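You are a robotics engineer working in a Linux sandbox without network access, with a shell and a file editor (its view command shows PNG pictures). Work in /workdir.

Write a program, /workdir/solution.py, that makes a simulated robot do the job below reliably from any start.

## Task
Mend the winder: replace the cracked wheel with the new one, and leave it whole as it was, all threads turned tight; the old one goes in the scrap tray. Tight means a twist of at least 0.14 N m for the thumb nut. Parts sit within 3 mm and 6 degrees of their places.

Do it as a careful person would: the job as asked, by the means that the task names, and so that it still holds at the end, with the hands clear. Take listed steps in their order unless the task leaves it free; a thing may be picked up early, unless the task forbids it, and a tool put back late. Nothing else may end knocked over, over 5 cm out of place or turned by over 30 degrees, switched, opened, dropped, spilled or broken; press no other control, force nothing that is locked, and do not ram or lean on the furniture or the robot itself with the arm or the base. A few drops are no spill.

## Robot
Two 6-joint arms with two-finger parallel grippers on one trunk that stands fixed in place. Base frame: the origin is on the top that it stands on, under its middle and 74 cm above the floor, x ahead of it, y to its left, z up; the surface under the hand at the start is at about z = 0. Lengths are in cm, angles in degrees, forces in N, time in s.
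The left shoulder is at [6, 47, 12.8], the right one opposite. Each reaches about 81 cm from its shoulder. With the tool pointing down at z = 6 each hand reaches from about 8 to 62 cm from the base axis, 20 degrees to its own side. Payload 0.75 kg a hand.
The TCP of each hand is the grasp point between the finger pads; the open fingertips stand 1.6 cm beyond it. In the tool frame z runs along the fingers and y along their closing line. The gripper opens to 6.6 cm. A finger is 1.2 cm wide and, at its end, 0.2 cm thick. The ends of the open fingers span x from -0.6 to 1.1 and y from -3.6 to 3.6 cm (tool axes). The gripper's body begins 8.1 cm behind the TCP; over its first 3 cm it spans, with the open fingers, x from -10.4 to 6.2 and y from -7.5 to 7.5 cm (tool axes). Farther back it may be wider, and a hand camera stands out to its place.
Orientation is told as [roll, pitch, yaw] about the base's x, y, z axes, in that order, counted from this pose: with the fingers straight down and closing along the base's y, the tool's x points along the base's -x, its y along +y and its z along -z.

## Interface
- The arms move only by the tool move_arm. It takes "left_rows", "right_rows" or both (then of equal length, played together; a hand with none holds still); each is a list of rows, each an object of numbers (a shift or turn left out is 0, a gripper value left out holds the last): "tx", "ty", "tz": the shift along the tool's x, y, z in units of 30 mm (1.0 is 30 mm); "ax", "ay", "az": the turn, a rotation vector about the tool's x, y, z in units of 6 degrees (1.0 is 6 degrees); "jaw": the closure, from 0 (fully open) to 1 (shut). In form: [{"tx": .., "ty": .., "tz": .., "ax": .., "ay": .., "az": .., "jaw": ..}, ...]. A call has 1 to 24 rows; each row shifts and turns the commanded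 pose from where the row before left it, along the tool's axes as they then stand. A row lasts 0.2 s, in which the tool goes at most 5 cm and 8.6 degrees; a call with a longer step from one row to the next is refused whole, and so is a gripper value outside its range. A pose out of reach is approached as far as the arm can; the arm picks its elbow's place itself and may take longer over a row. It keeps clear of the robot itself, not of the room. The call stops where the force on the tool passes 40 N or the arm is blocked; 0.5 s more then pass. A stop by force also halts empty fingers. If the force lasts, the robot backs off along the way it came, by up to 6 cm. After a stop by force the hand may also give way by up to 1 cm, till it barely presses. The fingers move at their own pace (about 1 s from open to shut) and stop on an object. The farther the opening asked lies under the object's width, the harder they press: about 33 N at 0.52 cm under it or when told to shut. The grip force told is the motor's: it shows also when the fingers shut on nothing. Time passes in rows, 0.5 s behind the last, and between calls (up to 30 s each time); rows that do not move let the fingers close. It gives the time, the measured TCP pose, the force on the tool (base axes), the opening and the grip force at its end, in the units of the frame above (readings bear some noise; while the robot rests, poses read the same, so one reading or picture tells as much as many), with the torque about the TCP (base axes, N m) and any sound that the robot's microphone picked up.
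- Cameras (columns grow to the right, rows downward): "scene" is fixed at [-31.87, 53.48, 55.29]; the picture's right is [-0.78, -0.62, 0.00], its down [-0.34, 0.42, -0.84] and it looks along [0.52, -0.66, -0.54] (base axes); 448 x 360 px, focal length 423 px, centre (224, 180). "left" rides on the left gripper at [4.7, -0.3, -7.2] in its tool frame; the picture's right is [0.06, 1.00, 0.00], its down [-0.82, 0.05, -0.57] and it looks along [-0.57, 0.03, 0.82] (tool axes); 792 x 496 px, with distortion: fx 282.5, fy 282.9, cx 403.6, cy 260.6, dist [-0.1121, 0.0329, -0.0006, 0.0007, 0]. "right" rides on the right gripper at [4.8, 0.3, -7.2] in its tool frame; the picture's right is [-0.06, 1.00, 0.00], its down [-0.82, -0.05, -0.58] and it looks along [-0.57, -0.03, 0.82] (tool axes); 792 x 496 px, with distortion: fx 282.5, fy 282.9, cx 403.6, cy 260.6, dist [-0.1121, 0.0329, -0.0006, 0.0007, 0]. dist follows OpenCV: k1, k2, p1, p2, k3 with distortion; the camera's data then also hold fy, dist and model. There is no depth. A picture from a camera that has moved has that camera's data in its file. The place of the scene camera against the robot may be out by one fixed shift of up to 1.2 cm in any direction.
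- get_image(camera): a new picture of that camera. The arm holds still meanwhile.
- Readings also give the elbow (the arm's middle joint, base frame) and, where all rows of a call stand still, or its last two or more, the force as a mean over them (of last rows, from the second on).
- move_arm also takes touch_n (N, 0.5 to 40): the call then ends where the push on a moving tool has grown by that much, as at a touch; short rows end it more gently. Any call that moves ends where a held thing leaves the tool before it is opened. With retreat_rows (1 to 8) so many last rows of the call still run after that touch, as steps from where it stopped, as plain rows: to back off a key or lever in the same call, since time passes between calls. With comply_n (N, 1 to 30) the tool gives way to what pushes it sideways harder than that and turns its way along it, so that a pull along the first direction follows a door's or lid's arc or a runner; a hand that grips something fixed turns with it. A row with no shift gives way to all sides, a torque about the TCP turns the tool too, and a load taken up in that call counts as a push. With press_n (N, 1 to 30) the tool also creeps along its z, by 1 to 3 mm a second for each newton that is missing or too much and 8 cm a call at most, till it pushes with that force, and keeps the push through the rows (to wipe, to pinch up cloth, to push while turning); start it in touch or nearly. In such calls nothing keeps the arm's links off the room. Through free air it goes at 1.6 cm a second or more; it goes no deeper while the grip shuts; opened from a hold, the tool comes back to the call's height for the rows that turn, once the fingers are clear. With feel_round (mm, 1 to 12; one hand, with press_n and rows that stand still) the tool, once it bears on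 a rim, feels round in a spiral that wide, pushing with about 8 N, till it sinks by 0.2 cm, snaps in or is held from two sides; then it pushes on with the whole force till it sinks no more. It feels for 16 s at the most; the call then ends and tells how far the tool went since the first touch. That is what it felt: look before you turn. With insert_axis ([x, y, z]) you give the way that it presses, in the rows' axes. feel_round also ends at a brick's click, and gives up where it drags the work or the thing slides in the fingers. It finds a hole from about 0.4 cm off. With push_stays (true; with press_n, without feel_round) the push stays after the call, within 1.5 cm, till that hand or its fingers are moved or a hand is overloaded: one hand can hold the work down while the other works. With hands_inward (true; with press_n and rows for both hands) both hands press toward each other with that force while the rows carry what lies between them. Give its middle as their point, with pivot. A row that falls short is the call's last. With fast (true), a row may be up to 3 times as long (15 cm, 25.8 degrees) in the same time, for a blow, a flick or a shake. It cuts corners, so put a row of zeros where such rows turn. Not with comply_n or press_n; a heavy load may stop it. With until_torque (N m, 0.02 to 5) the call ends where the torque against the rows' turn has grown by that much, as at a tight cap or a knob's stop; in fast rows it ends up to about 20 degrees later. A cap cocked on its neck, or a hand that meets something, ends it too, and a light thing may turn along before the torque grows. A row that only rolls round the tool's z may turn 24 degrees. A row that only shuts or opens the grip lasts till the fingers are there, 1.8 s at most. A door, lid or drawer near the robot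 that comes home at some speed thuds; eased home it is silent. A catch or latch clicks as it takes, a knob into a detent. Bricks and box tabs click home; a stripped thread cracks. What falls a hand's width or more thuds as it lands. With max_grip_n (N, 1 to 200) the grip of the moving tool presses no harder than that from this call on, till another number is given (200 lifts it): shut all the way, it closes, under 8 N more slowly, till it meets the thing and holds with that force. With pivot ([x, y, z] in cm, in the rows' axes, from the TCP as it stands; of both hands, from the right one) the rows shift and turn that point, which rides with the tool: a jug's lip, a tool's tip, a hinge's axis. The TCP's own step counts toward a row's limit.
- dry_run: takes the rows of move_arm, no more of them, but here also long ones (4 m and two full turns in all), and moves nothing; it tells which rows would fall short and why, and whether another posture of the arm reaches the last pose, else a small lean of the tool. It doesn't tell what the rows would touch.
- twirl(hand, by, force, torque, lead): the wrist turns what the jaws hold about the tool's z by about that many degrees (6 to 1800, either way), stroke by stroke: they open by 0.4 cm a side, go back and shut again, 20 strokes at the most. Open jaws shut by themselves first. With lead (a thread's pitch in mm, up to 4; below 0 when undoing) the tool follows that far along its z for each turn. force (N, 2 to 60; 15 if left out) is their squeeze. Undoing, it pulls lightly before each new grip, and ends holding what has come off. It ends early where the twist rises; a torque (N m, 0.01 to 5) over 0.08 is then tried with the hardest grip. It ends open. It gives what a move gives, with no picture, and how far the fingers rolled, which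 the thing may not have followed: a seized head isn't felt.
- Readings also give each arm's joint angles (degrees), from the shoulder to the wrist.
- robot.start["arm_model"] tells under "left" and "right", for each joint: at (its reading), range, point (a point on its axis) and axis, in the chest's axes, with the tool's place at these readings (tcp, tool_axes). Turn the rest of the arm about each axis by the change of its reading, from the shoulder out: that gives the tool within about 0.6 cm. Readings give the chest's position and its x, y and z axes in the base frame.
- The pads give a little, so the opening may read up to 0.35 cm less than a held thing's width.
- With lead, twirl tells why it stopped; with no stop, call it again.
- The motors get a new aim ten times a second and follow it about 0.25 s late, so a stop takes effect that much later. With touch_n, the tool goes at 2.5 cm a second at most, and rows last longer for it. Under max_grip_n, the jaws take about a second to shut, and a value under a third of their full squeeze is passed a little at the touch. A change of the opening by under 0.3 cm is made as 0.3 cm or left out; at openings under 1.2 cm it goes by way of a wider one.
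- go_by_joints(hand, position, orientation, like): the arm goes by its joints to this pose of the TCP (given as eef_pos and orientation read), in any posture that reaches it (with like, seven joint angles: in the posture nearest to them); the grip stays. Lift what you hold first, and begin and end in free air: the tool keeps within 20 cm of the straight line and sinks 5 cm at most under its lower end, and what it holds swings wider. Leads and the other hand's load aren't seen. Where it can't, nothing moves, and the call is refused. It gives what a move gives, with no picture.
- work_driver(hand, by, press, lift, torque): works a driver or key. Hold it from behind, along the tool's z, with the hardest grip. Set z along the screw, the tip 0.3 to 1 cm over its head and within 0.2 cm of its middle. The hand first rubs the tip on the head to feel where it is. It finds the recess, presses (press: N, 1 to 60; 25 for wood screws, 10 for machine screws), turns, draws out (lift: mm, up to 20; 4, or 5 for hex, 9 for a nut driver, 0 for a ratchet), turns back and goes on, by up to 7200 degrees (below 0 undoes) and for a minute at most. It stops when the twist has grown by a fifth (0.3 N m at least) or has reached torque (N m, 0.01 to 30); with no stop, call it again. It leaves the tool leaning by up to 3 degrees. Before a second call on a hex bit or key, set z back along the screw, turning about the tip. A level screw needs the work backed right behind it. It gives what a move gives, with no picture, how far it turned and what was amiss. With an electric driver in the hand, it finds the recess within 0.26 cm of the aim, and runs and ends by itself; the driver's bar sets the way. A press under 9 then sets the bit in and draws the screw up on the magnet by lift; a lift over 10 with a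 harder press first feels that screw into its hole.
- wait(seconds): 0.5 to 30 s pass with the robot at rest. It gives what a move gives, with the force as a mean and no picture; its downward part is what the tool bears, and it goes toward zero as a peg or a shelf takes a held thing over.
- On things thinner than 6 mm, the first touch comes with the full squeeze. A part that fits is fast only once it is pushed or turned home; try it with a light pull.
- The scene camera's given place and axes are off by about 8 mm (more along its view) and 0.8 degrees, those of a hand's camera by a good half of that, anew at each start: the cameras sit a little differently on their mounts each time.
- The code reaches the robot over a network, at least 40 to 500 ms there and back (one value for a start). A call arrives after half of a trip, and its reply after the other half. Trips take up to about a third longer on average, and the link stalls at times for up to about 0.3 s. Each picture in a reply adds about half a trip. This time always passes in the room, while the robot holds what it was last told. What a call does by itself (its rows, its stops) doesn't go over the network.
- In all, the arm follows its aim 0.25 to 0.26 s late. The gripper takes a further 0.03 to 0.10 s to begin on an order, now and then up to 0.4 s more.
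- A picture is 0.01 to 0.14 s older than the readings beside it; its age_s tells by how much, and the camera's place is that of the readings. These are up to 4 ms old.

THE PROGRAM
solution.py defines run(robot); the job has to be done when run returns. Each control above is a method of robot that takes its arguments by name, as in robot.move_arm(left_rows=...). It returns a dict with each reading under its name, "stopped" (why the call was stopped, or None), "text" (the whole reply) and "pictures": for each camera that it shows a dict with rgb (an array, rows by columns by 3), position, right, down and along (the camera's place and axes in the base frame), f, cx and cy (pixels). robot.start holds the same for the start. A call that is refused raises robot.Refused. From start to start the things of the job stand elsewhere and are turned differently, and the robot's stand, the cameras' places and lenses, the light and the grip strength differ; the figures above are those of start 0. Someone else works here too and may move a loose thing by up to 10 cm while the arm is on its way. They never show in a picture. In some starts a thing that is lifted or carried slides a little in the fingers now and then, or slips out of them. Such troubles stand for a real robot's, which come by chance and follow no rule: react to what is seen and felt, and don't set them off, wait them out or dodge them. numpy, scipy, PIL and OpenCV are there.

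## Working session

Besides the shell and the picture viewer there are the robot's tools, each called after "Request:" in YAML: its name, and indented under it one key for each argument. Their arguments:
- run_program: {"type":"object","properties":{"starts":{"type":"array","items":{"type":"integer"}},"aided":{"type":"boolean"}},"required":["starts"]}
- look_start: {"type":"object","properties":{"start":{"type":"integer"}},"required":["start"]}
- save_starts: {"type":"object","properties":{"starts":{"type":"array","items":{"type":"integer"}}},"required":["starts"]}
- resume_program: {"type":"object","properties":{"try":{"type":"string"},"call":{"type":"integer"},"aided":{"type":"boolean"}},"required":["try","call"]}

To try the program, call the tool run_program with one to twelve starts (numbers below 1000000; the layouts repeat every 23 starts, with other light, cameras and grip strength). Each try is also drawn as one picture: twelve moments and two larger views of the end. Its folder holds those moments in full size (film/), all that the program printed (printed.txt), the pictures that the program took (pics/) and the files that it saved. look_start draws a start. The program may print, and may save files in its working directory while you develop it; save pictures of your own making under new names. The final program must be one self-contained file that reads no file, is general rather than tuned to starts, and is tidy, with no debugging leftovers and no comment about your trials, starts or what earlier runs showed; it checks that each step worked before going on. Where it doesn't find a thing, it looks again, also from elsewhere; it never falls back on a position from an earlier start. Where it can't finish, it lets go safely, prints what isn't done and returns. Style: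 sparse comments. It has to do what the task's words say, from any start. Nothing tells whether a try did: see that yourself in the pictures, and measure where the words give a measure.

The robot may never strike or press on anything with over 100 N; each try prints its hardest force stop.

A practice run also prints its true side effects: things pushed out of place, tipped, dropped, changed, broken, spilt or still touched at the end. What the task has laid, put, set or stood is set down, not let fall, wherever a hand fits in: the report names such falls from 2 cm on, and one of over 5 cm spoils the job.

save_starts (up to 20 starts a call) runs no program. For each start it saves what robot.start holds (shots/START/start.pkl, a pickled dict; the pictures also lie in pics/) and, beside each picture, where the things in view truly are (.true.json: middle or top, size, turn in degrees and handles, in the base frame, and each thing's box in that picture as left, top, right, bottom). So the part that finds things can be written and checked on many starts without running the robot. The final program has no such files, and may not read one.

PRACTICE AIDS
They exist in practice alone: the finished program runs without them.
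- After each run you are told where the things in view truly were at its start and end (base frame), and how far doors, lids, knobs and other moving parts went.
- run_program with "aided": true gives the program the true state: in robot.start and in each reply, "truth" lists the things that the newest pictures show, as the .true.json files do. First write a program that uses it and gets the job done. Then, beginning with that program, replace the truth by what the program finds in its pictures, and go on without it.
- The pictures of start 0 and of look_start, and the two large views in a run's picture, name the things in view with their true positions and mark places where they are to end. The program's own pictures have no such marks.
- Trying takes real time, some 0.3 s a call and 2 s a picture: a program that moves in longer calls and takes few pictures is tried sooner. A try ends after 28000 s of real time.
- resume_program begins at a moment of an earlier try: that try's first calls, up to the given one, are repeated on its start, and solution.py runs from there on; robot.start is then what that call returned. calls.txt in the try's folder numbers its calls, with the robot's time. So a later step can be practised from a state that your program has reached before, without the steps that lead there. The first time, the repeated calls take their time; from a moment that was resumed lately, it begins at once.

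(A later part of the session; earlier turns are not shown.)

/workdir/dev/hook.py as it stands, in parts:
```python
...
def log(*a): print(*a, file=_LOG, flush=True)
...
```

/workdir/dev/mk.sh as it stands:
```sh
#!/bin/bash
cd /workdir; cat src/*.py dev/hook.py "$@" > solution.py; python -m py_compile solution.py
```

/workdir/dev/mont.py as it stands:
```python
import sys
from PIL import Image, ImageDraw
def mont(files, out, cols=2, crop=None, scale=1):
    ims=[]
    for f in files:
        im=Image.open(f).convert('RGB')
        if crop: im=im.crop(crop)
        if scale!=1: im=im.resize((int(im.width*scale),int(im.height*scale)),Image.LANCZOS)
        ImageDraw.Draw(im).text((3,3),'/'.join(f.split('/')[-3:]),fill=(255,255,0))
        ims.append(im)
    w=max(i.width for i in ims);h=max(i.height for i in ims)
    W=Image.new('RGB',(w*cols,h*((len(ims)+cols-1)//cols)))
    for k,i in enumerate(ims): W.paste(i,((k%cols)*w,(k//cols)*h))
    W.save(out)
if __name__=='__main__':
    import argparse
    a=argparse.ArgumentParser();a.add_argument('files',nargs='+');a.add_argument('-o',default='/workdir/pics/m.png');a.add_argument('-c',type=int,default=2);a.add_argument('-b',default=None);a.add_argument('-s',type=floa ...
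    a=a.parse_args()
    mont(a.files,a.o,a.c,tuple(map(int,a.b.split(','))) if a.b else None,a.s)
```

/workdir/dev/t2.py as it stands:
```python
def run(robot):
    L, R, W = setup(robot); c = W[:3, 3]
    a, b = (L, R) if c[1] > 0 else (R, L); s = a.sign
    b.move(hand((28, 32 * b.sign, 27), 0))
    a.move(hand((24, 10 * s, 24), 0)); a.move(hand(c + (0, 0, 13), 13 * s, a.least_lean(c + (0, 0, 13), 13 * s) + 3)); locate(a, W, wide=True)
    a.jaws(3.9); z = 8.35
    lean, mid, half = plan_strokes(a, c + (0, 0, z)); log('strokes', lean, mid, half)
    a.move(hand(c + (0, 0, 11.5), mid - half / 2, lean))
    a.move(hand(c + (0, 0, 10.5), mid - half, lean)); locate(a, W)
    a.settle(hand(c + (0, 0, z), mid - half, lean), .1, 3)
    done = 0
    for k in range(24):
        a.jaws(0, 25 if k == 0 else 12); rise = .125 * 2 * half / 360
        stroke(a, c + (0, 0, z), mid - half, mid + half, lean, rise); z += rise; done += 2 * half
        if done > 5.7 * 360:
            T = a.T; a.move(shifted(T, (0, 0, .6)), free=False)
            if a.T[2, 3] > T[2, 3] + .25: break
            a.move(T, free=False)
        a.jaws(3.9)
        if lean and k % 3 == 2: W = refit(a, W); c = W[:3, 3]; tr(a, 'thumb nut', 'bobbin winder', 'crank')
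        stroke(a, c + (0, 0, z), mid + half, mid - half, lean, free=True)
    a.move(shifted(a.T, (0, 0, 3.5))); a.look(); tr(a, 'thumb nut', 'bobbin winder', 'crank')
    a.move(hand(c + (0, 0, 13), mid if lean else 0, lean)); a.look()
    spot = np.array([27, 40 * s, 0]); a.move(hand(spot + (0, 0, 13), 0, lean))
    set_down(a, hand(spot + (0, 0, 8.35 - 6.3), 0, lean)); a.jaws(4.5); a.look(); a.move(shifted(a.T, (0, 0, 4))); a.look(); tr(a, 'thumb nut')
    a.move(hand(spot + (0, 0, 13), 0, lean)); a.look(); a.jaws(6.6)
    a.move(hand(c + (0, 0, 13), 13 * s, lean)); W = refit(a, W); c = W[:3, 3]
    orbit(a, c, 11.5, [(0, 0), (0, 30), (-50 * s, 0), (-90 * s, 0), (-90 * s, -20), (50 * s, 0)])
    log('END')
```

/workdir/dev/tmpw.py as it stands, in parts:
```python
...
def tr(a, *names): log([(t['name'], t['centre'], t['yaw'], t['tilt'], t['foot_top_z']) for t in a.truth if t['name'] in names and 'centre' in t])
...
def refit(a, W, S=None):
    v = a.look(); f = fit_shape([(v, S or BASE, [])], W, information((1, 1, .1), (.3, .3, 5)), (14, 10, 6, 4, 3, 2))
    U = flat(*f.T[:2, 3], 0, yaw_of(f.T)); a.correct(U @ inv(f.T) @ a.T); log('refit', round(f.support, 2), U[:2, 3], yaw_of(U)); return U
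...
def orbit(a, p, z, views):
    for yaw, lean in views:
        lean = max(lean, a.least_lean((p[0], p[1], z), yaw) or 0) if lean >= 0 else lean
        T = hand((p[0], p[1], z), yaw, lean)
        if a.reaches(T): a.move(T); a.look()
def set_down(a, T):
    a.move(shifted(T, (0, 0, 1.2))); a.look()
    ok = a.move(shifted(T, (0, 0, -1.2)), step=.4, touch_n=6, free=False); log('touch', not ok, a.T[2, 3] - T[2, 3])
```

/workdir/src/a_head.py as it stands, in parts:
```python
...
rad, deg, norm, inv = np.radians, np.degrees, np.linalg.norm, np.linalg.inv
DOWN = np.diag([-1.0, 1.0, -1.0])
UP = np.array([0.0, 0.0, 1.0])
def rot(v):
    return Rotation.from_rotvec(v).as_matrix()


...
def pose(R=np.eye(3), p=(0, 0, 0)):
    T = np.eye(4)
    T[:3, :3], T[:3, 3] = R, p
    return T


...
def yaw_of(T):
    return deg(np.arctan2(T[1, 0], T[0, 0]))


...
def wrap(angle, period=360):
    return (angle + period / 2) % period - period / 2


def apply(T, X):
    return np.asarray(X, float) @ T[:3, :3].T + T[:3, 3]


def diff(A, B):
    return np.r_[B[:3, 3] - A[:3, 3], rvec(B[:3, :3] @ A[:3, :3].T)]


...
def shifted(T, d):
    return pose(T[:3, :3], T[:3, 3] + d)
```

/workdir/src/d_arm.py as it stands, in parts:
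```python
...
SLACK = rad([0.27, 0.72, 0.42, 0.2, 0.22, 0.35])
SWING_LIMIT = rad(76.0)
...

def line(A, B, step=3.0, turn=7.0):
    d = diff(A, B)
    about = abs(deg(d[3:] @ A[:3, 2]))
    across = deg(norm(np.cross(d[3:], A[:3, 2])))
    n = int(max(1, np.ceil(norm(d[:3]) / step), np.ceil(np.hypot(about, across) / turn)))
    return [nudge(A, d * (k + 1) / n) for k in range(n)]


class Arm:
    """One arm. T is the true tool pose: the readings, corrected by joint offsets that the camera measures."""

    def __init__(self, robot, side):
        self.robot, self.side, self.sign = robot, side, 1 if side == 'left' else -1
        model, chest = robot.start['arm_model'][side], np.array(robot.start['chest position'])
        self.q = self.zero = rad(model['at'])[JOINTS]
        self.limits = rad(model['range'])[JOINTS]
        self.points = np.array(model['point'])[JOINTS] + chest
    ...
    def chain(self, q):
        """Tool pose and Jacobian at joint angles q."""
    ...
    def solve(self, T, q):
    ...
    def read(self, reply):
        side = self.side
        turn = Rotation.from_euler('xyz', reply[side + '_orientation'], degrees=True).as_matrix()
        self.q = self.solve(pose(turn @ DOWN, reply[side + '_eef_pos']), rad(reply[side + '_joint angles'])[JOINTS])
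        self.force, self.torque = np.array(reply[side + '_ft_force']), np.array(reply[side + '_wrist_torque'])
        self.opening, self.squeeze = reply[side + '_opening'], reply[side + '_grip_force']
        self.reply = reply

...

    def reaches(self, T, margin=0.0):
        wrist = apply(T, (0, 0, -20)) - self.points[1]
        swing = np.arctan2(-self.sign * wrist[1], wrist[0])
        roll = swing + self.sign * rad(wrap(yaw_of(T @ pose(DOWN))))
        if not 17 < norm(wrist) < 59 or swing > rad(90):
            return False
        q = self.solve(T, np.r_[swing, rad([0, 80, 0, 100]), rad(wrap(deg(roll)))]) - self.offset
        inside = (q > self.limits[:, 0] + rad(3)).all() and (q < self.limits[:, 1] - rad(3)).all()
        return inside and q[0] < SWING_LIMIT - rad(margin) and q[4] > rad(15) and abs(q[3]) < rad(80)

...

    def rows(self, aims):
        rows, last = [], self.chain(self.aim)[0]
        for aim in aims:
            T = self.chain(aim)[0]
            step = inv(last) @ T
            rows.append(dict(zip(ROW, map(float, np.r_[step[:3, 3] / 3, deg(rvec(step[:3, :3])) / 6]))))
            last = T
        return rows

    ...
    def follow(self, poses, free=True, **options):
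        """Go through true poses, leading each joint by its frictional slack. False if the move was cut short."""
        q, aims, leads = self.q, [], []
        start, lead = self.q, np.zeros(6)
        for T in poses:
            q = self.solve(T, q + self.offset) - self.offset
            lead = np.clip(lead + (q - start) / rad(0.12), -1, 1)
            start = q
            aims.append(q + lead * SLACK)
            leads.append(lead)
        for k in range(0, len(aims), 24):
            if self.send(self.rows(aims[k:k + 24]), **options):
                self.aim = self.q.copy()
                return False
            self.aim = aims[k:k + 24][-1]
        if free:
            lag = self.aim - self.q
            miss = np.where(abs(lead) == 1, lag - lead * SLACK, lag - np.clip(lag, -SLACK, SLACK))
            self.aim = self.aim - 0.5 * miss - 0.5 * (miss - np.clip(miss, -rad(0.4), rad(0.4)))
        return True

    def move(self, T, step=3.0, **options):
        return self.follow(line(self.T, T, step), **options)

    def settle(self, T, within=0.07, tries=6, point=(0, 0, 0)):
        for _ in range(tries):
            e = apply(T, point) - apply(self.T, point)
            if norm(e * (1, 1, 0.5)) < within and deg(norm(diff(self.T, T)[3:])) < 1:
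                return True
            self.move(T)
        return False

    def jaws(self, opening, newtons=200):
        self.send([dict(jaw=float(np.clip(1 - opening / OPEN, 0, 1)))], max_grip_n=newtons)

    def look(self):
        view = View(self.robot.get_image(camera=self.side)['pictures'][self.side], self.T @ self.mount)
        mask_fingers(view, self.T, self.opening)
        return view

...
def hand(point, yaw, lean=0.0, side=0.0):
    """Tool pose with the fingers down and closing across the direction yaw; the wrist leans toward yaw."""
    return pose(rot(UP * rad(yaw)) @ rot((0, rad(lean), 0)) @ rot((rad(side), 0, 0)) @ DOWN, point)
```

Request:
run_program:
  starts: [0,4,19,20]
  aided: true

```text
start 0: the program ran to its end; ended at 157 s after 69 calls; force stops 0; side effects: none; picture: runs/014_start0/film.png
truly, at the start (base frame, cm): bobbin winder middle [18.2, -2.5, 3.8], turned -94.0 degrees; new wheel middle [18.9, -24.2, 2.5], turned -16.0 degrees; bearing bridge middle [18.4, 0.5, 4.1], turned -94.0 degrees; crank middle [18.4, 1.1, 7.2], turned -94.0 degrees; thumb nut middle [18.4, 0.5, 7.0], turned -94.0 degrees; cracked wheel middle [18.4, 0.5, 3.5], turned -94.0 degrees; scrap tray top [14.7, 21.3, 0.4], turned -63.0 degrees; winder leaflet middle [39.1, -4.1, 13.3], turned -97.0 degrees; spare wheel board middle [14.9, -21.3, 1.0], turned -106.0 degrees; scrap tray middle [14.7, 21.3, 1.3], turned -63.0 degrees
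truly, at the end (base frame, cm): bobbin winder middle [18.2, -2.5, 3.8], turned -94.0 degrees; new wheel middle [18.9, -24.2, 2.5], turned -16.0 degrees; bearing bridge middle [18.4, 0.5, 4.1], turned -94.0 degrees; crank middle [18.4, 1.1, 7.2], turned -94.0 degrees; cracked wheel middle [18.4, 0.5, 3.5], turned -94.0 degrees; scrap tray top [14.7, 21.3, 0.4], turned -63.0 degrees; winder leaflet middle [39.1, -4.1, 13.3], turned -97.0 degrees; scrap tray middle [14.7, 21.3, 1.3], turned -63.0 degrees; spare wheel board middle [14.9, -21.3, 1.0], turned -106.0 degrees

start 4: the program crashed; ended at 15 s after 11 calls; force stops 0; side effects: winder nut is still touched; picture: runs/014_start4/film.png
truly, at the start (base frame, cm): bobbin winder middle [13.0, 0.2, 3.8], turned -86.0 degrees; new wheel middle [15.0, -24.4, 2.5], turned 163.0 degrees; bearing bridge middle [12.8, 3.2, 4.1], turned -86.0 degrees; crank middle [12.8, 3.7, 7.2], turned -86.0 degrees; thumb nut middle [12.8, 3.2, 7.0], turned -86.0 degrees; cracked wheel middle [12.8, 3.2, 3.5], turned -86.0 degrees; scrap tray top [17.9, 27.9, 0.4], turned -121.0 degrees; winder leaflet middle [43.4, -4.6, 13.3], turned -85.0 degrees; scrap tray middle [17.9, 27.9, 1.3], turned -121.0 degrees; spare wheel board middle [19.5, -22.8, 1.0], turned -102.0 degrees
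truly, at the end (base frame, cm): bobbin winder middle [13.0, 0.2, 3.8], turned -86.0 degrees; new wheel middle [15.0, -24.4, 2.5], turned 163.0 degrees; bearing bridge middle [12.8, 3.2, 4.1], turned -86.0 degrees; crank middle [12.8, 3.7, 7.2], turned -86.0 degrees; thumb nut middle [12.8, 3.2, 7.0], turned -86.0 degrees; cracked wheel middle [12.8, 3.2, 3.5], turned -86.0 degrees; scrap tray top [17.9, 27.9, 0.4], turned -121.0 degrees; scrap tray middle [17.9, 27.9, 1.3], turned -121.0 degrees; spare wheel board middle [19.5, -22.8, 1.0], turned -102.0 degrees; winder leaflet middle [43.4, -4.6, 13.3], turned -85.0 degrees
Traceback (most recent call last):
  File "solution.py", line 546, in run
    stroke(a, c + (0, 0, z), mid - half, mid + half, lean, rise); z += rise; done += 2 * half
    ~~~~~~^^^^^^^^^^^^^^^^^^^^^^^^^^^^^^^^^^^^^^^^^^^^^^^^^^^^^^
  File "solution.py", line 524, in stroke
    a.follow([hand(p + (0, 0, rise * k / n), y0 + (y1 - y0) * k / n, lean) for k in range(1, n + 1)], free=free)
    ~~~~~~~~^^^^^^^^^^^^^^^^^^^^^^^^^^^^^^^^^^^^^^^^^^^^^^^^^^^^^^^^^^^^^^^^^^^^^^^^^^^^^^^^^^^^^^^^^^^^^^^^^^^^
  File "solution.py", line 391, in follow
    if self.send(self.rows(aims[k:k + 24]), **options):
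       ~~~~~~~~~^^^^^^^^^^^^^^^^^^^^^^^^^^^^^^^^^^^^^^
  File "solution.py", line 377, in send
    self.read(self.robot.move_arm(**{self.side + '_rows': rows}, **options))
              ~~~~~~~~~~~~~~~~~~~^^^^^^^^^^^^^^^^^^^^^^^^^^^^^^^^^^^^^^^^^^
Refused: row 1 steps farther than a row can; nothing moved

start 19: the program ran to its end; ended at 138 s after 75 calls; force stops 0; side effects: none; picture: runs/014_start19/film.png
truly, at the start (base frame, cm): bobbin winder middle [18.8, -4.2, 3.8], turned -80.0 degrees; new wheel middle [19.9, -27.0, 2.5], turned -56.0 degrees; bearing bridge middle [18.3, -1.3, 4.1], turned -80.0 degrees; crank middle [18.2, -0.8, 7.2], turned -80.0 degrees; thumb nut middle [18.3, -1.3, 7.0], turned -80.0 degrees; cracked wheel middle [18.3, -1.3, 3.5], turned -80.0 degrees; scrap tray top [11.5, 15.8, 0.4], turned -91.0 degrees; winder leaflet middle [40.8, 5.3, 13.3], turned -84.0 degrees; spare wheel board middle [15.5, -25.3, 1.0], turned -70.0 degrees; scrap tray middle [11.5, 15.8, 1.3], turned -91.0 degrees
truly, at the end (base frame, cm): bobbin winder middle [18.8, -4.3, 3.8], turned -79.0 degrees; new wheel middle [19.9, -27.0, 2.5], turned -56.0 degrees; bearing bridge middle [18.2, -1.4, 4.1], turned -79.0 degrees; crank middle [18.1, -0.9, 7.2], turned -79.0 degrees; thumb nut middle [15.9, -10.0, 2.8], turned -51.0 degrees; cracked wheel middle [18.2, -1.4, 3.5], turned -79.0 degrees; scrap tray top [11.5, 15.8, 0.4], turned -91.0 degrees; scrap tray middle [11.5, 15.8, 1.3], turned -91.0 degrees; winder leaflet middle [40.8, 5.3, 13.3], turned -84.0 degrees; spare wheel board middle [15.5, -25.3, 1.0], turned -70.0 degrees

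start 20: the program crashed; ended at 18 s after 13 calls; force stops 0; side effects: none; picture: runs/014_start20/film.png
truly, at the start (base frame, cm): bobbin winder middle [15.7, -3.1, 3.8], turned -68.0 degrees; new wheel middle [13.7, -31.9, 2.5], turned 44.0 degrees; bearing bridge middle [14.6, -0.3, 4.1], turned -68.0 degrees; crank middle [14.4, 0.1, 7.2], turned -68.0 degrees; thumb nut middle [14.6, -0.3, 7.0], turned -68.0 degrees; cracked wheel middle [14.6, -0.3, 3.5], turned -68.0 degrees; scrap tray top [12.3, 22.4, 0.4], turned -108.0 degrees; winder leaflet middle [40.8, -2.2, 13.3], turned -81.0 degrees; spare wheel board middle [17.2, -25.7, 1.0], turned -72.0 degrees; scrap tray middle [12.3, 22.4, 1.3], turned -108.0 degrees
truly, at the end (base frame, cm): bobbin winder middle [15.7, -3.1, 3.8], turned -68.0 degrees; new wheel middle [13.7, -31.9, 2.5], turned 44.0 degrees; bearing bridge middle [14.6, -0.3, 4.1], turned -68.0 degrees; crank middle [14.4, 0.1, 7.2], turned -68.0 degrees; thumb nut middle [14.6, -0.3, 7.1], turned 8.0 degrees; cracked wheel middle [14.6, -0.3, 3.5], turned -68.0 degrees; scrap tray top [12.3, 22.4, 0.4], turned -108.0 degrees; scrap tray middle [12.3, 22.4, 1.3], turned -108.0 degrees; winder leaflet middle [40.8, -2.2, 13.3], turned -81.0 degrees; spare wheel board middle [17.2, -25.7, 1.0], turned -72.0 degrees
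Traceback (most recent call last):
  File "solution.py", line 553, in run
    stroke(a, c + (0, 0, z), mid + half, mid - half, lean, free=True)
    ~~~~~~^^^^^^^^^^^^^^^^^^^^^^^^^^^^^^^^^^^^^^^^^^^^^^^^^^^^^^^^^^^
  File "solution.py", line 524, in stroke
    a.follow([hand(p + (0, 0, rise * k / n), y0 + (y1 - y0) * k / n, lean) for k in range(1, n + 1)], free=free)
    ~~~~~~~~^^^^^^^^^^^^^^^^^^^^^^^^^^^^^^^^^^^^^^^^^^^^^^^^^^^^^^^^^^^^^^^^^^^^^^^^^^^^^^^^^^^^^^^^^^^^^^^^^^^^
  File "solution.py", line 391, in follow
    if self.send(self.rows(aims[k:k + 24]), **options):
       ~~~~~~~~~^^^^^^^^^^^^^^^^^^^^^^^^^^^^^^^^^^^^^^
  File "solution.py", line 377, in send
    self.read(self.robot.move_arm(**{self.side + '_rows': rows}, **options))
              ~~~~~~~~~~~~~~~~~~~^^^^^^^^^^^^^^^^^^^^^^^^^^^^^^^^^^^^^^^^^^
Refused: row 1 steps farther than a row can; nothing moved
```

```bash
cd /workdir; for s in 0 4 19 20; do echo == $s; grep -v '^   ' runs/014_start$s/log.txt | cut -c1-250; done; tail -n +8 runs/014_start4/log.txt | head -30 | cut -c1-200
```

```text
== 0
True
True
locate 0.98 [ 0.54 -0.07  0.01] [ 1.64 -2.7   0.14] offset [ 0.66  1.06 -1.79 -3.06  1.54  1.26]
strokes 0 -60 140
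locate 0.96 [-0.02  0.15  0.01] [ 0.33  0.03 -0.28] offset [ 0.66  0.99 -1.68 -3.12  1.83  0.99]
[('bobbin winder', [18.2, -2.5, 3.8], -94.0, 0, [0.0, 7.6]), ('crank', [18.4, 1.1, 7.2], -94.0, 0, [5.3, 9.1]), ('thumb nut', [18.4, 0.6, 11.7], -43.0, 1, [10.9, 12.4])]
touch True -0.16012003343814651
[('thumb nut', [26.6, 39.7, 0.8], -123.0, 0, [0.0, 1.5])]
refit 0.95 [18.37  0.68] -94.23368009535083
END
== 4
True
True
locate 0.95 [0.47 0.83 0.16] [ 0.56  0.67 -7.02] offset [-0.95  0.36 -0.75 -0.03  3.17 -7.42]
strokes 20 13.5 40
locate 0.94 [0.03 0.05 0.09] [ 0.18 -0.13 -0.17] offset [-0.91  0.35 -0.94 -0.22  3.51 -7.42]
== 19
True
True
locate 0.97 [-0.36  0.46 -0.03] [ 1.74 -0.55  1.58] offset [ 0.59 -0.53  0.92 -0.04 -2.16 -1.08]
strokes 0 60 140
locate 0.95 [-0.01 -0.01 -0.1 ] [-0.11 -0.11  0.03] offset [ 0.66 -0.46  1.   -0.18 -2.25 -1.01]
[('bobbin winder', [18.8, -4.3, 3.8], -79.0, 0, [0.0, 7.6]), ('crank', [18.1, -0.9, 7.2], -79.0, 0, [5.3, 9.1]), ('thumb nut', [18.2, -1.7, 11.7], -163.0, 2, [10.9, 12.5])]
touch True 11.23797982071094
[('thumb nut', [15.9, -10.0, 2.8], -51.0, 90, [1.1, 4.5])]
refit 0.93 [18.16 -1.32] -79.47432689534645
END
== 20
True
True
locate 0.97 [ 0.55 -0.78  0.44] [-1.23  3.5  -0.36] offset [-2.12  0.2  -0.65  2.85  3.1  -1.57]
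strokes 20 -13.5 40
locate 0.94 [ 0.   -0.1  -0.04] [0.07 0.24 0.09] offset [-2.28  0.1  -0.37  3.22  3.04 -1.99]
   look 1 left
locate 0.95 [0.47 0.83 0.16] [ 0.56  0.67 -7.02] offset [-0.95  0.36 -0.75 -0.03  3.17 -7.42]
   [9] l [13.63  3.76 12.8 ] [ 1.  15.7  6.4] F [0.2 0.2 2.2] M [ 0.08 -0.02 -0.08] op 3.91 0.0 
strokes 20 13.5 40
   [11] l [12.76  3.29 11.48] [ 0.2 20.  -6.3] F [-3.2  7.8 -0.3] M [-0.07 -0.11  0.11] op 3.91 0.0 
   [12] l [12.89  3.34 10.52] [  0.3  20.  -26.1] F [-2.3  8.7 -1. ] M [-0.09  0.03  0.1 ] op 3.91 0.0 
   look 2 left
locate 0.94 [0.03 0.05 0.09] [ 0.18 -0.13 -0.17] offset [-0.91  0.35 -0.94 -0.22  3.51 -7.42]
   [14] l [12.87  3.23  8.3 ] [ -0.3  19.9 -26.8] F [ 0.6 -0.5  2.6] M [ 0.13 -0.05  0.05] op 3.91 0.0 
   [15] l [12.84  3.18  8.2 ] [ -0.5  19.8 -26.8] F [ 0.8 -0.2  2. ] M [-0.03 -0.24  0.  ] op 2.69 22.0 
```

```bash
cd /workdir && grep -n -A22 "thumb nut" runs/014_start19/log.txt | head -32 | cut -c1-260; sed -n 10,40p runs/014_start0/log.txt | cut -c1-160
```

```text
56:[('bobbin winder', [18.8, -4.3, 3.8], -79.0, 0, [0.0, 7.6]), ('crank', [18.1, -0.9, 7.2], -79.0, 0, [5.3, 9.1]), ('thumb nut', [18.2, -1.7, 11.7], -163.0, 2, [10.9, 12.5])]
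57-   [109] r [18.3  -1.47 12.66] [   1.    -0.7 -108.7] F [ 1.2  0.9 -5.7] M [ 0.11  0.02 -0.1 ] op 2.77 10.8  right hand out of reach, approached as far as the arm can: row 9 (row 9: joint 6 at its end (1 is at the shoulder); short by 0.2 cm and 7.0 degrees)
58-   look 4 right
59-   [111] r [18.26 -1.31 13.09] [   1.5    0.3 -108.1] F [ 2.7 11.1  0.5] M [-0.08  0.05 -0.07] op 2.77 11.0  right hand out of reach, approached as far as the arm can: row 1 (row 1: joint 6 at its end (1 is at the shoulder); short by 2.5 cm and 7.0 degrees)
60-   [112] r [18.22 -1.42 13.12] [   1.5    0.4 -108.1] F [ 3.7 12.2  0.2] M [-0.07  0.1  -0.07] op 2.77 11.1  right hand out of reach, approached as far as the arm can: row 1 (row 1: joint 6 at its end (1 is at the shoulder); short by 2.5 cm and 7.0 degrees)
61-   look 5 right
62-   [113] r [18.2  -1.63 13.29] [   1.6    0.6 -107.8] F [ 4.2 11.8  0.4] M [-0.08  0.1  -0.14] op 2.77 10.4  right hand out of reach, approached as far as the arm can: row 1 (row 1: joint 6 at its end (1 is at the shoulder); short by 0.5 cm and 1.0 degrees)
63-touch True 11.23797982071094
64-   [116] r [18.13 -1.7  13.25] [   1.5    0.3 -107.8] F [-1.  -0.1 -0.5] M [ 0.02 -0.06 -0.06] op 4.48 0.0 
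65-   look 6 right
66-   [117] r [17.79 -2.1  17.55] [   1.9    0.7 -107.6] F [ 1.3  0.1 -4.3] M [ 0.05  0.02 -0.02] op 4.48 0.1 
67-   look 7 right
68:[('thumb nut', [15.9, -10.0, 2.8], -51.0, 90, [1.1, 4.5])]
69-   [119] r [17.81 -2.06 17.66] [   1.9    0.8 -107.6] F [-0.1 -0.4 -3.3] M [0.06 0.02 0.01] op 4.48 0.1  right hand out of reach, approached as far as the arm can: row 1 (row 1: joint 6 at its end (1 is at the shoulder); short by 2.6 cm and 7.0 degrees)
70-   look 8 right
71-   [121] r [17.77 -2.05 17.76] [   1.8    0.9 -107.6] F [-0.2  1.7 -3.8] M [ 0.   -0.07 -0.1 ] op 6.58 0.0 
72-   [122] r [17.76 -2.04 17.79] [   1.8    0.9 -107.6] F [ 1.3  4.  -1. ] M [-0.07  0.   -0.07] op 6.58 0.1  right hand out of reach, approached as far as the arm can: row 1 (row 1: joint 6 at its end (1 is at the shoulder); short by 1.0 cm and 7.0 degrees)
73-   look 9 right
74-refit 0.93 [18.16 -1.32] -79.47432689534645
75-   [123] r [17.67 -1.95 17.9 ] [   1.9    0.7 -107.4] F [ 0.7 -0.3 -3.3] M [0.02 0.07 0.  ] op 6.58 0.1  right hand out of reach, approached as far as the arm can: row 1 (row 1: joint 6 at its end (1 is at the shoulder); short by 0.9 cm and 7.0 degrees)
76-   look 10 right
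77-   [125] r [17.66 -1.94 17.93] [   1.9    0.8 -107.4] F [ 0.2  1.5 -2.1] M [ 0.01  0.05 -0.01] op 6.58 0.0  right hand out of reach, approached as far as the arm can: row 1 (row 1: joint 6 at its end (1 is at the shoulder); short by 0.3 cm and 7.0 degrees)
78-   look 11 right
79-   [126] r [17.49 -1.85 17.97] [   2.2    1.  -106.9] F [ 1.8  5.7 -0.6] M [-0.05  0.08  0.03] op 6.58 0.1  right hand out of reach, approached as far as the arm can: row 1 (row 1: joint 6 at its end (1 is at the shoulder); short by 0.6 cm and 7.0 degrees)
80-   look 12 right
81-   [132] r [17.78 -1.09 11.78] [ 0.1 -0.7 90.6] F [-0.1  1.1  3.5] M [-0.11 -0.01  0.14] op 6.58 0.1 
82-   look 13 right
83-   [134] r [18.09 -1.27 11.87] [ -0.2 -20.1  89.9] F [ 3.  10.5  0.2] M [-0.04 -0.03 -0.08] op 6.58 0.1 
84-   look 14 right
85-   [138] r [18.04 -1.43 11.59] [  6.9 -10.6  20.8] F [-2.  -9.  -1.6] M [0.09 0.04 0.07] op 6.58 0.0  right hand out of reach, approached as far as the arm can: row 11 (row 11: the arm would meet the robot's body; short by 0.0 cm and 5.0 degrees)
86-   look 15 right
87-END
   [10] l [18.87  0.4  12.73] [ 1.3 -0.3 13.3] F [-3.7 10.3 -2.1] M [-0.06 -0.1  -0.08] op 3.9 0.1 
strokes 0 -60 140
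   [15] l [18.49  0.54 11.41] [   0.1    0.2 -129.7] F [ 2.7 -6.4  0.3] M [ 0.13 -0.02  0.11] op 3.9 0.2 
   [19] l [18.46  0.5  10.06] [ -0.2  -0.1 160.1] F [ 1.  -2.8  1.6] M [ 0.06 -0.03  0.1 ] op 3.9 0.2 
   look 2 left
locate 0.96 [-0.02  0.15  0.01] [ 0.33  0.03 -0.28] offset [ 0.66  0.99 -1.68 -3.12  1.83  0.99]
   [21] l [18.47  0.53  8.42] [ -0.2   0.1 159.7] F [-0.1 -0.1  2.5] M [ 0.05  0.01 -0.09] op 3.9 0.1 
   [22] l [18.44  0.49  8.32] [ -0.1   0.1 159.9] F [-0.3  2.3  3.2] M [-0.21  0.07 -0.19] op 2.69 22.5 
   [26] l [18.41  0.48  8.42] [-0.2 -0.  79.7] F [-0.1 -1.1  5.6] M [ 0.16 -0.12 -0.2 ] op 2.69 22.1 
   [28] l [18.37  0.46  8.37] [-0.1  0.1 79.8] F [ 1.6 -0.9  2.3] M [ 0.08 -0.01 -0.16] op 3.9 0.1 
   [32] l [18.35  0.62  8.1 ] [ -0.5  -0.2 160.8] F [-1.2  3.7  0.3] M [-0.01 -0.02  0.1 ] op 3.9 0.0 
   [34] l [18.29  0.52  8.1 ] [ -0.3  -0.2 160.3] F [-1.3  2.4  2.2] M [ 0.06 -0.06  0.02] op 2.75 9.7 
   [38] l [18.42  0.6   8.16] [ 0.1 -0.5 79.9] F [-0.9  1.9  1.9] M [-0.09 -0.03 -0.15] op 2.75 10.1 
   [39] l [18.42  0.6   8.16] [ 0.2 -0.5 79.9] F [-1.1  4.5  0.8] M [-0.04 -0.04 -0.01] op 3.94 0.1 
   [43] l [18.37  0.6   8.14] [ -0.4  -0.4 160.9] F [-0.8  0.8  0.2] M [-0.04 -0.06  0.09] op 3.94 0.1 
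   [45] l [18.33  0.53  8.13] [ -0.4  -0.3 160.1] F [ 1.8 -4.8  2.5] M [0.04 0.   0.01] op 2.75 9.5 
   [48] l [18.41  0.6   8.21] [ 0.1 -0.6 79.8] F [ 1.  -0.6  3. ] M [ 0.04  0.02 -0.17] op 2.72 10.1 
   [50] l [18.4  0.6  8.2] [ 0.1 -0.6 80.1] F [ 0.6 -1.2  1. ] M [ 0.03  0.01 -0.13] op 3.94 0.1 
   [54] l [18.4   0.55  8.16] [ -0.4  -0.2 161.1] F [ 1.9 -3.1  1.4] M [0.06 0.05 0.08] op 3.94 0.0 
   [56] l [18.39  0.51  8.13] [ -0.2  -0.1 160.3] F [ 1.2 -6.5  2.3] M [ 0.13  0.   -0.01] op 2.75 9.3 
   [60] l [18.4   0.51  8.22] [ 0.  -0.3 79.8] F [ 1.1 -2.4  0.9] M [ 0.   -0.06 -0.07] op 2.75 9.8 
   [62] l [18.4   0.51  8.22] [-0.  -0.3 79.9] F [ 0.2 -1.   1.1] M [ 0.   -0.03 -0.14] op 3.94 0.1 
   [66] l [18.42  0.69  8.19] [ -0.7  -0.3 160.9] F [-0.8  2.8 -0.5] M [-0.03  0.06  0.08] op 3.94 0.0 
   [68] l [18.23  0.56  8.26] [ -0.6  -0.3 160.3] F [-1.2  1.7 -0.6] M [-0.12 -0.04  0.04] op 2.78 9.6 
   [72] l [18.42  0.48  8.33] [ 0.1 -0.3 79.9] F [ 0.9 -4.9  1.7] M [ 0.05 -0.06 -0.14] op 2.75 9.8 
   [74] l [18.42  0.49  8.32] [ 0.1 -0.3 79.9] F [ 0.7 -3.1  1.1] M [-0.02 -0.02  0.01] op 3.94 0.0 
   [78] l [18.42  0.75  8.3 ] [ -0.9  -0.4 161. ] F [-1.4  8.1 -0.8] M [-0.11  0.03  0.09] op 3.94 0.0 
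   [80] l [18.37  0.51  8.3 ] [ -0.4  -0.1 160.3] F [-0.5 -0.6  0.2] M [-0.04 -0.08  0.  ] op 2.78 9.8 
   [84] l [18.41  0.51  8.42] [ 0.1 -0.4 79.7] F [-0.2  1.4 -0.8] M [-0.09 -0.09 -0.13] op 2.78 9.7 
   [85] l [18.4   0.52  8.41] [ 0.1 -0.5 79.9] F [ 0.1 -1.9  0. ] M [-0.02 -0.02 -0.08] op 3.87 0.0 
   [89] l [18.38  0.69  8.39] [ -0.8  -0.4 161. ] F [-2.   5.  -0.8] M [-0.09  0.03  0.13] op 3.87 0.1 
```

View /workdir/runs/014_start19/film.png

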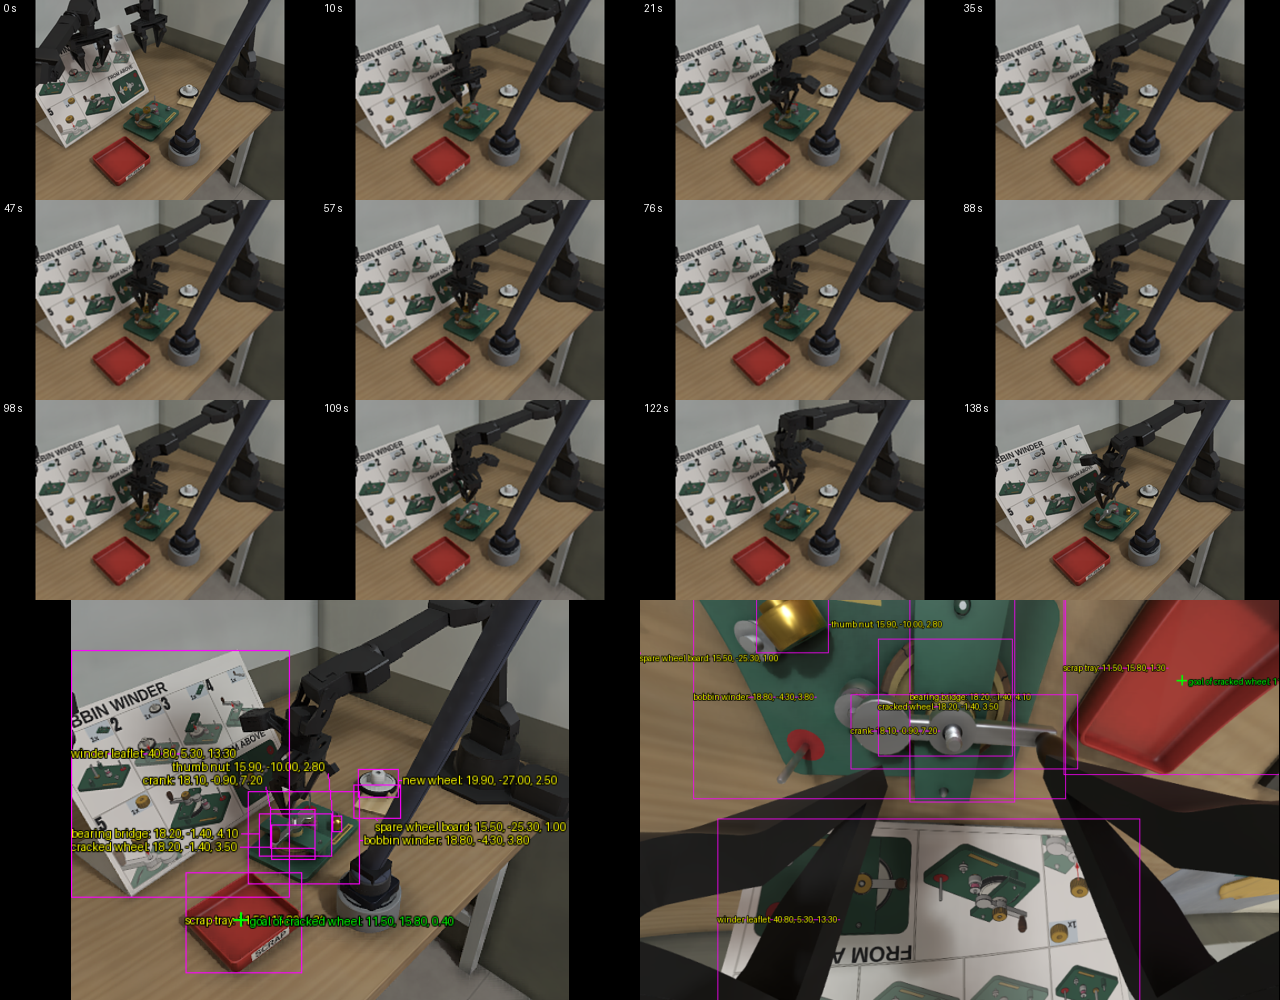

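```bash
cd /workdir && ls runs/014_start0/pics/*left.png | tr '\n' ' '; python dev/mont.py $(ls runs/014_start0/pics/*left.png | tail -n 12) -c 4 -b 210,60,610,400 -s 1.2
```

```text
runs/014_start0/pics/000_left.png runs/014_start0/pics/005_left.png runs/014_start0/pics/010_left.png runs/014_start0/pics/060_left.png runs/014_start0/pics/063_left.png runs/014_start0/pics/067_left.png runs/014_start0/pics/070_left.png runs/014_start0/pics/073_left.png runs/014_start0/pics/075_left.png runs/014_start0/pics/079_left.png runs/014_start0/pics/081_left.png runs/014_start0/pics/083_left.png runs/014_start0/pics/086_left.png runs/014_start0/pics/088_left.png runs/014_start0/pics/090_left.png runs/014_start0/pics/093_left.png 
```

View /workdir/pics/m.png

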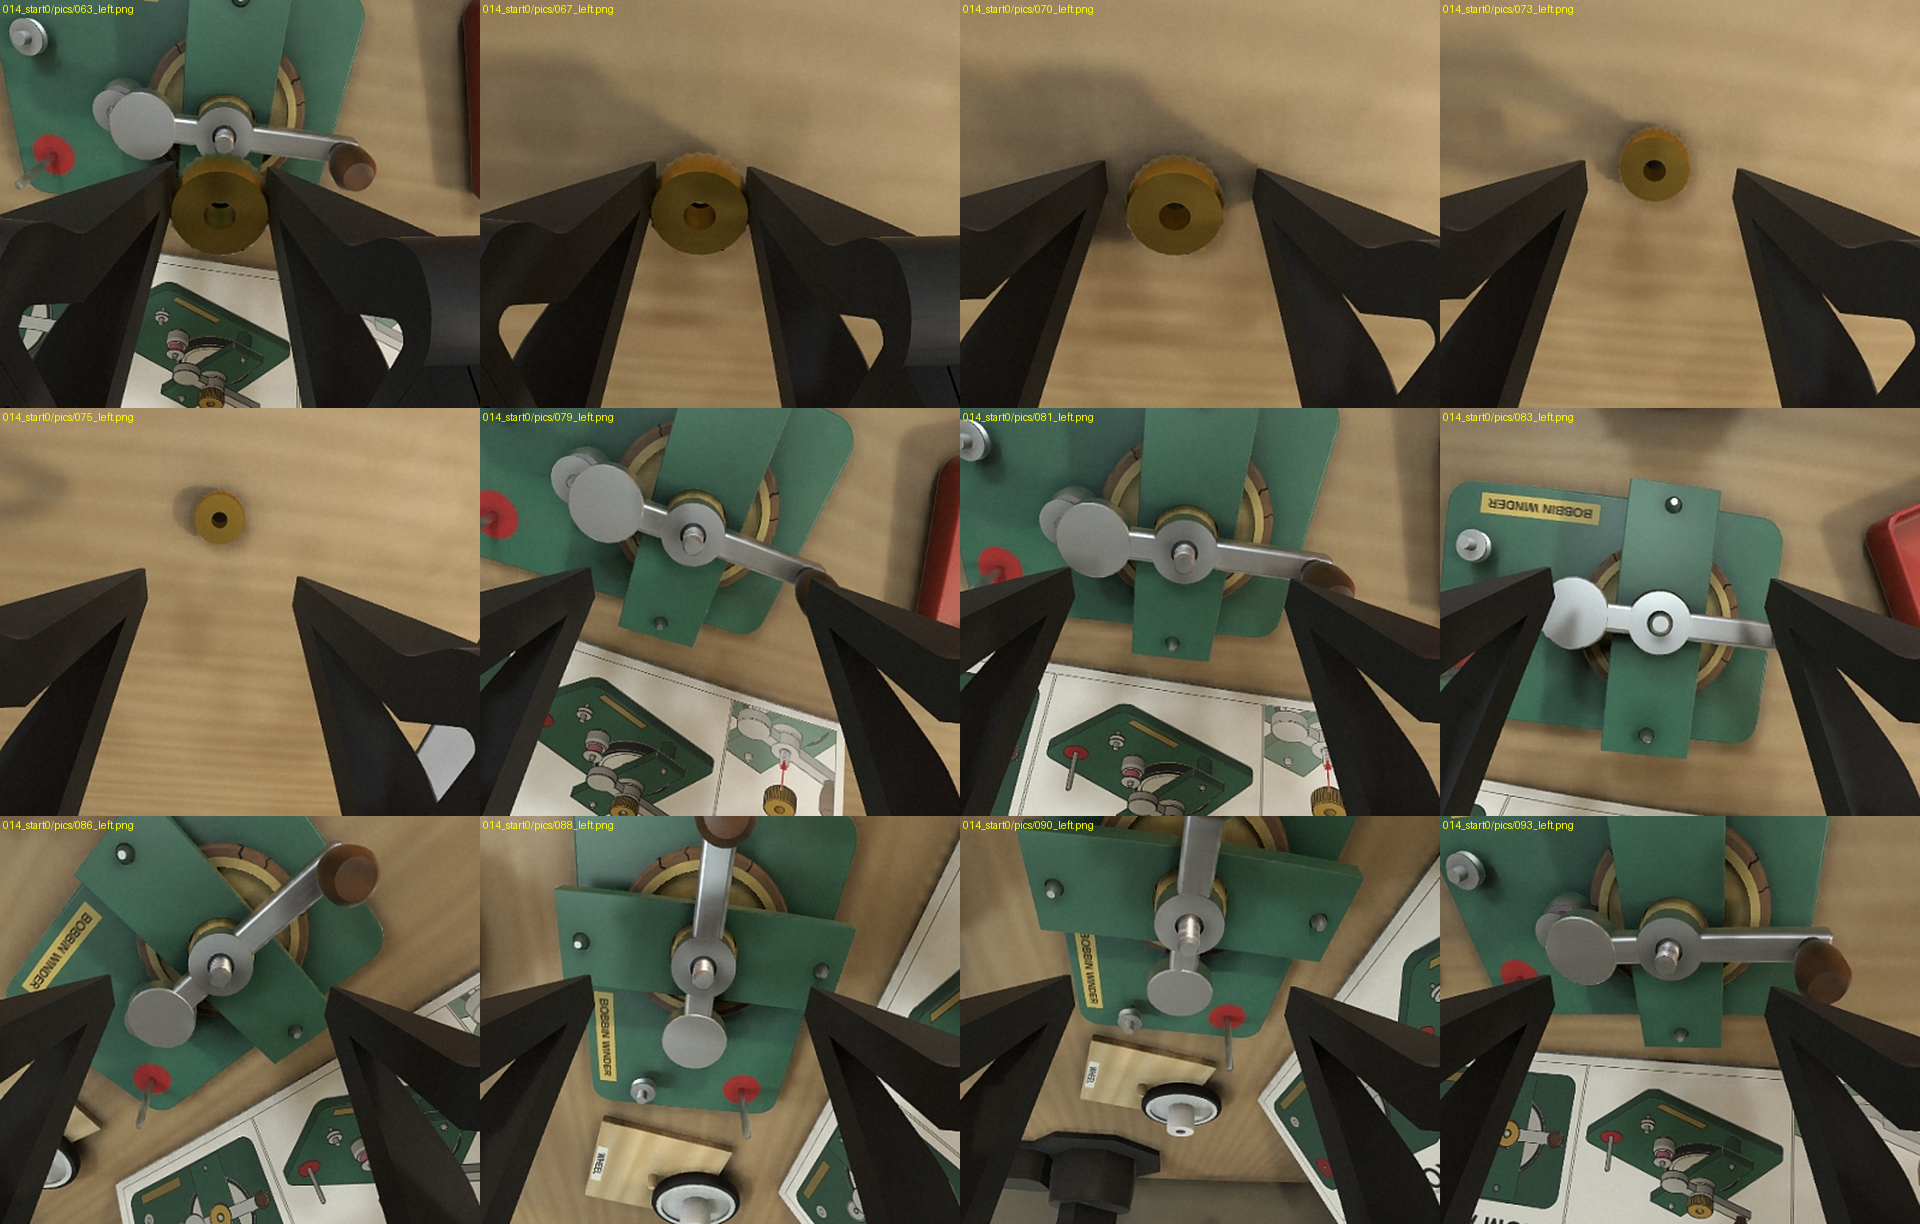

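```bash
cd /workdir && python - <<'E'
s=open('src/d_arm.py').read()
a=s.index('def line('); b=s.index('class Arm')
s=s[:a]+s[b:]
a=s.index('    def reaches('); b=s.index('    def rows(')
s=s[:a]+'''    def posture(self, T, margin=0.3):
        """The joint readings at which the tool is at T, or None if that is out of reach."""
        wrist = apply(T, (0, 0, -20)) - self.points[1]
        swing = np.arctan2(-self.sign * wrist[1], wrist[0])
        if not 17 < norm(wrist) < 59 or swing > rad(84):
            return None
        roll = wrap(deg(swing) + self.sign * yaw_of(T @ pose(DOWN)))
        q = self.solve(T, np.r_[swing, rad([0, 80, 0, 100, roll])]) - self.offset
        q[5] = rad(wrap(deg(q[5])))
        inside = (q > self.limits[:, 0] + rad(3)).all() and (q < self.limits[:, 1] - rad(3)).all()
        return q if inside and q[0] < SWING_LIMIT - rad(margin) and q[4] > rad(15) and abs(q[3]) < rad(80) else None

    def reaches(self, T, margin=0.3):
        return self.posture(T, margin) is not None

    def least_lean(self, point, yaw, most=40):
        return next((lean for lean in range(0, most + 1) if self.reaches(hand(point, yaw, lean))), None)

    def route(self, goal, step):
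        """Poses on a straight line to goal, rolling the way that the wrist allows."""
        q = self.posture(goal, -5)
        ends = []
        for T, q in ((self.T, self.q), (goal, self.q if q is None else q)):
            tilt = np.cross(T[:3, 2], UP)
            tilt *= np.arccos(min(1, -T[2, 2])) / max(norm(tilt), 1e-9)
            middle = self.sign * deg(q[5] - q[0])
            yaw = middle + wrap(yaw_of(pose(rot(-tilt) @ T[:3, :3] @ DOWN)) - middle)
            ends.append(np.r_[T[:3, 3], tilt, rad(yaw)])
        d = ends[1] - ends[0]
        n = int(max(1, np.ceil(norm(d[:3]) / step), np.ceil(deg(norm(d[3:])) / 7)))
        return [pose(rot(v[3:6]) @ rot(UP * v[6]) @ DOWN, v[:3]) for v in np.linspace(ends[0], ends[1], n + 1)[1:]]

'''+s[b:]
s=s.replace("return self.follow(line(self.T, T, step), **options)","return self.follow(self.route(T, step), **options)")
s=s.replace('''        q, aims, leads = self.q, [], []
        start, lead = self.q, np.zeros(6)
        for T in poses:
            q = self.solve(T, q + self.offset) - self.offset
            lead = np.clip(lead + (q - start) / rad(0.12), -1, 1)
            start = q
            aims.append(q + lead * SLACK)
            leads.append(lead)
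''','''        q, aims, lead = self.q, [self.aim], np.zeros(6)
        for T in poses:
            before, q = q, self.solve(T, q + self.offset) - self.offset
            lead = np.clip(lead + (q - before) / rad(0.12), -1, 1)
            aim = q + lead * SLACK
            d = diff(self.chain(aims[-1])[0], self.chain(aim)[0])
            n = 1 + int(max(norm(d[:3]) / 4.7, deg(norm(d[3:])) / 8.3))
            aims += list(np.linspace(aims[-1], aim, n + 1)[1:])
        aims = aims[1:]
''')
open('src/d_arm.py','w').write(s)
E
cat >> dev/tmpw.py <<'E'
def crank_grip(a, C):
    best = None
    for flip in (0, 180):
        for th in (0, -12, 12, -25, 25):
            for side in (0, -3, 3, -6, 6):
                yaw = yaw_of(C) + flip + th
                if abs(wrap(yaw)) > 130: continue
                for lean in range(0, 30, 3):
                    T = hand((0, 0, 0), yaw, lean, side); T = shifted(T, C[:3, 3] + (0, 0, 5.55) - T[:3, :3] @ (.2, 0, 1.6))
                    cost = lean + .3 * abs(th) + 1.2 * abs(side) + .01 * abs(wrap(yaw))
                    if best and cost > best[0]: break
                    if a.reaches(T, .6): best = cost, T, (yaw, th, lean, side); break
    log('crank grip', best[2]); return best[1]
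def grip_at(p, yaw, lean, side=0, x=.2):
    T = hand((0, 0, 0), yaw, lean, side); return shifted(T, p - T[:3, :3] @ (x, 0, 1.6))
def up(T, z): return shifted(T, (0, 0, z))
E
python - <<'E'
s=open('/workdir/dev/t2.py').read()
s=s.replace("    orbit(a, c, 11.5, [(0, 0), (0, 30), (-50 * s, 0), (-90 * s, 0), (-90 * s, -20), (50 * s, 0)])\n","""    if lean: orbit(a, c, 11.5, [(0, 0), (0, 30), (-50 * s, 0), (50 * s, 0)])
    log('CRANK'); G = crank_grip(a, W); a.jaws(4.2); a.move(up(G, 4.5)); W = refit(a, W); c = W[:3, 3]; G = crank_grip(a, W)
    a.settle(up(G, 2), .1, 3); a.move(G); a.look(); a.jaws(0, 25); a.look(); a.move(up(G, 3.5), step=.5, free=False); a.look(); tr(a, 'crank', 'bobbin winder')
    a.move(up(G, 6)); a.look(); tr(a, 'crank')
    spot = np.array([35, 44 * s, 0]); P = shifted(G, spot - c); a.move(up(P, 6)); set_down(a, up(P, -5.3)); tr(a, 'crank'); a.jaws(4.5); a.look(); a.move(up(a.T, 4)); a.look(); tr(a, 'crank')
    orbit(a, spot, 8, [(0, 0), (-60 * s, 0), (0, 25)]); a.move(hand(spot + (0, 0, 14), 0))
    log('BRIDGE'); a.jaws(5.6); yaw = wrap(yaw_of(W) + 90, 180); lean = a.least_lean(c + (0, 0, 5), yaw); lean += 2 * bool(lean)
    a.move(hand(c + (0, 0, 13), yaw, lean)); W = refit(a, W); c = W[:3, 3]
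    orbit(a, c, 10.5, [(0, 30), (-50 * s, 0), (-90 * s, 0)])
    G = grip_at(c + (0, 0, 3.6), yaw, lean); a.move(up(G, 5)); a.settle(up(G, 3), .1, 3); a.look(); a.move(G); a.look(); a.jaws(0, 25); a.look()
    a.move(up(G, 2.5), step=.5, free=False); a.look(); tr(a, 'bearing bridge', 'bobbin winder', 'cracked wheel'); a.move(up(G, 5), step=.5); a.look(); a.move(up(G, 8)); a.look(); tr(a, 'bearing bridge')
    spot = np.array([27, 52 * s, 0]); P = shifted(G, spot - c); a.move(up(P, 8)); set_down(a, up(P, -3.6)); a.jaws(6); a.look(); a.move(up(a.T, 4)); a.look(); tr(a, 'bearing bridge')
    orbit(a, spot, 8, [(0, 0), (-60 * s, 0)]); a.move(hand(spot + (0, 0, 14), 0))
    log('WHEEL'); a.jaws(4.5); yaw = 13 * s; lean = a.least_lean(c + (0, 0, 5), yaw); lean += 2 * bool(lean)
    a.move(hand(c + (0, 0, 13), yaw, lean)); W = refit(a, W); c = W[:3, 3]
    orbit(a, c, 10.5, [(0, 30), (-50 * s, 0), (-90 * s, 0), (-90 * s, -20)])
    G = grip_at(c + (0, 0, 3.9), yaw, lean); a.move(up(G, 5)); a.settle(up(G, 3), .1, 3); a.look(); a.move(G); a.look(); a.jaws(0, 25); a.look()
    a.move(up(G, 3), step=.5, free=False); a.look(); tr(a, 'bobbin winder', 'cracked wheel'); a.move(up(G, 7), step=.5); a.look(); a.move(up(G, 9)); a.look(); tr(a, 'cracked wheel')
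    spot = np.array([38, 33 * s, 0]); P = shifted(G, spot - c); a.move(up(shifted(P, (-8, 0, 0)), 9)); a.move(up(P, 9)); set_down(a, up(P, -1.8)); a.jaws(5); a.look(); a.move(up(a.T, 4)); a.look(); tr(a, 'cracked wheel')
    a.move(hand((28, 30 * s, 16), 0)); a.jaws(6.6); a.move(hand(c + (0, 0, 13), yaw, lean)); W = refit(a, W); c = W[:3, 3]
    orbit(a, c, 10.5, [(0, 0), (0, 30), (-50 * s, 0), (-90 * s, 0), (-90 * s, -20), (50 * s, 0)])
""").replace("spot = np.array([27, 40 * s, 0]); a.move(hand(spot + (0, 0, 13), 0, lean))","spot = np.array([27, 39 * s, 0]); a.move(hand(spot + (0, 0, 13), 0, lean))")
open('/workdir/dev/t2.py','w').write(s)
E
dev/mk.sh dev/tmpw.py dev/t2.py
```

```text
(no output)
```

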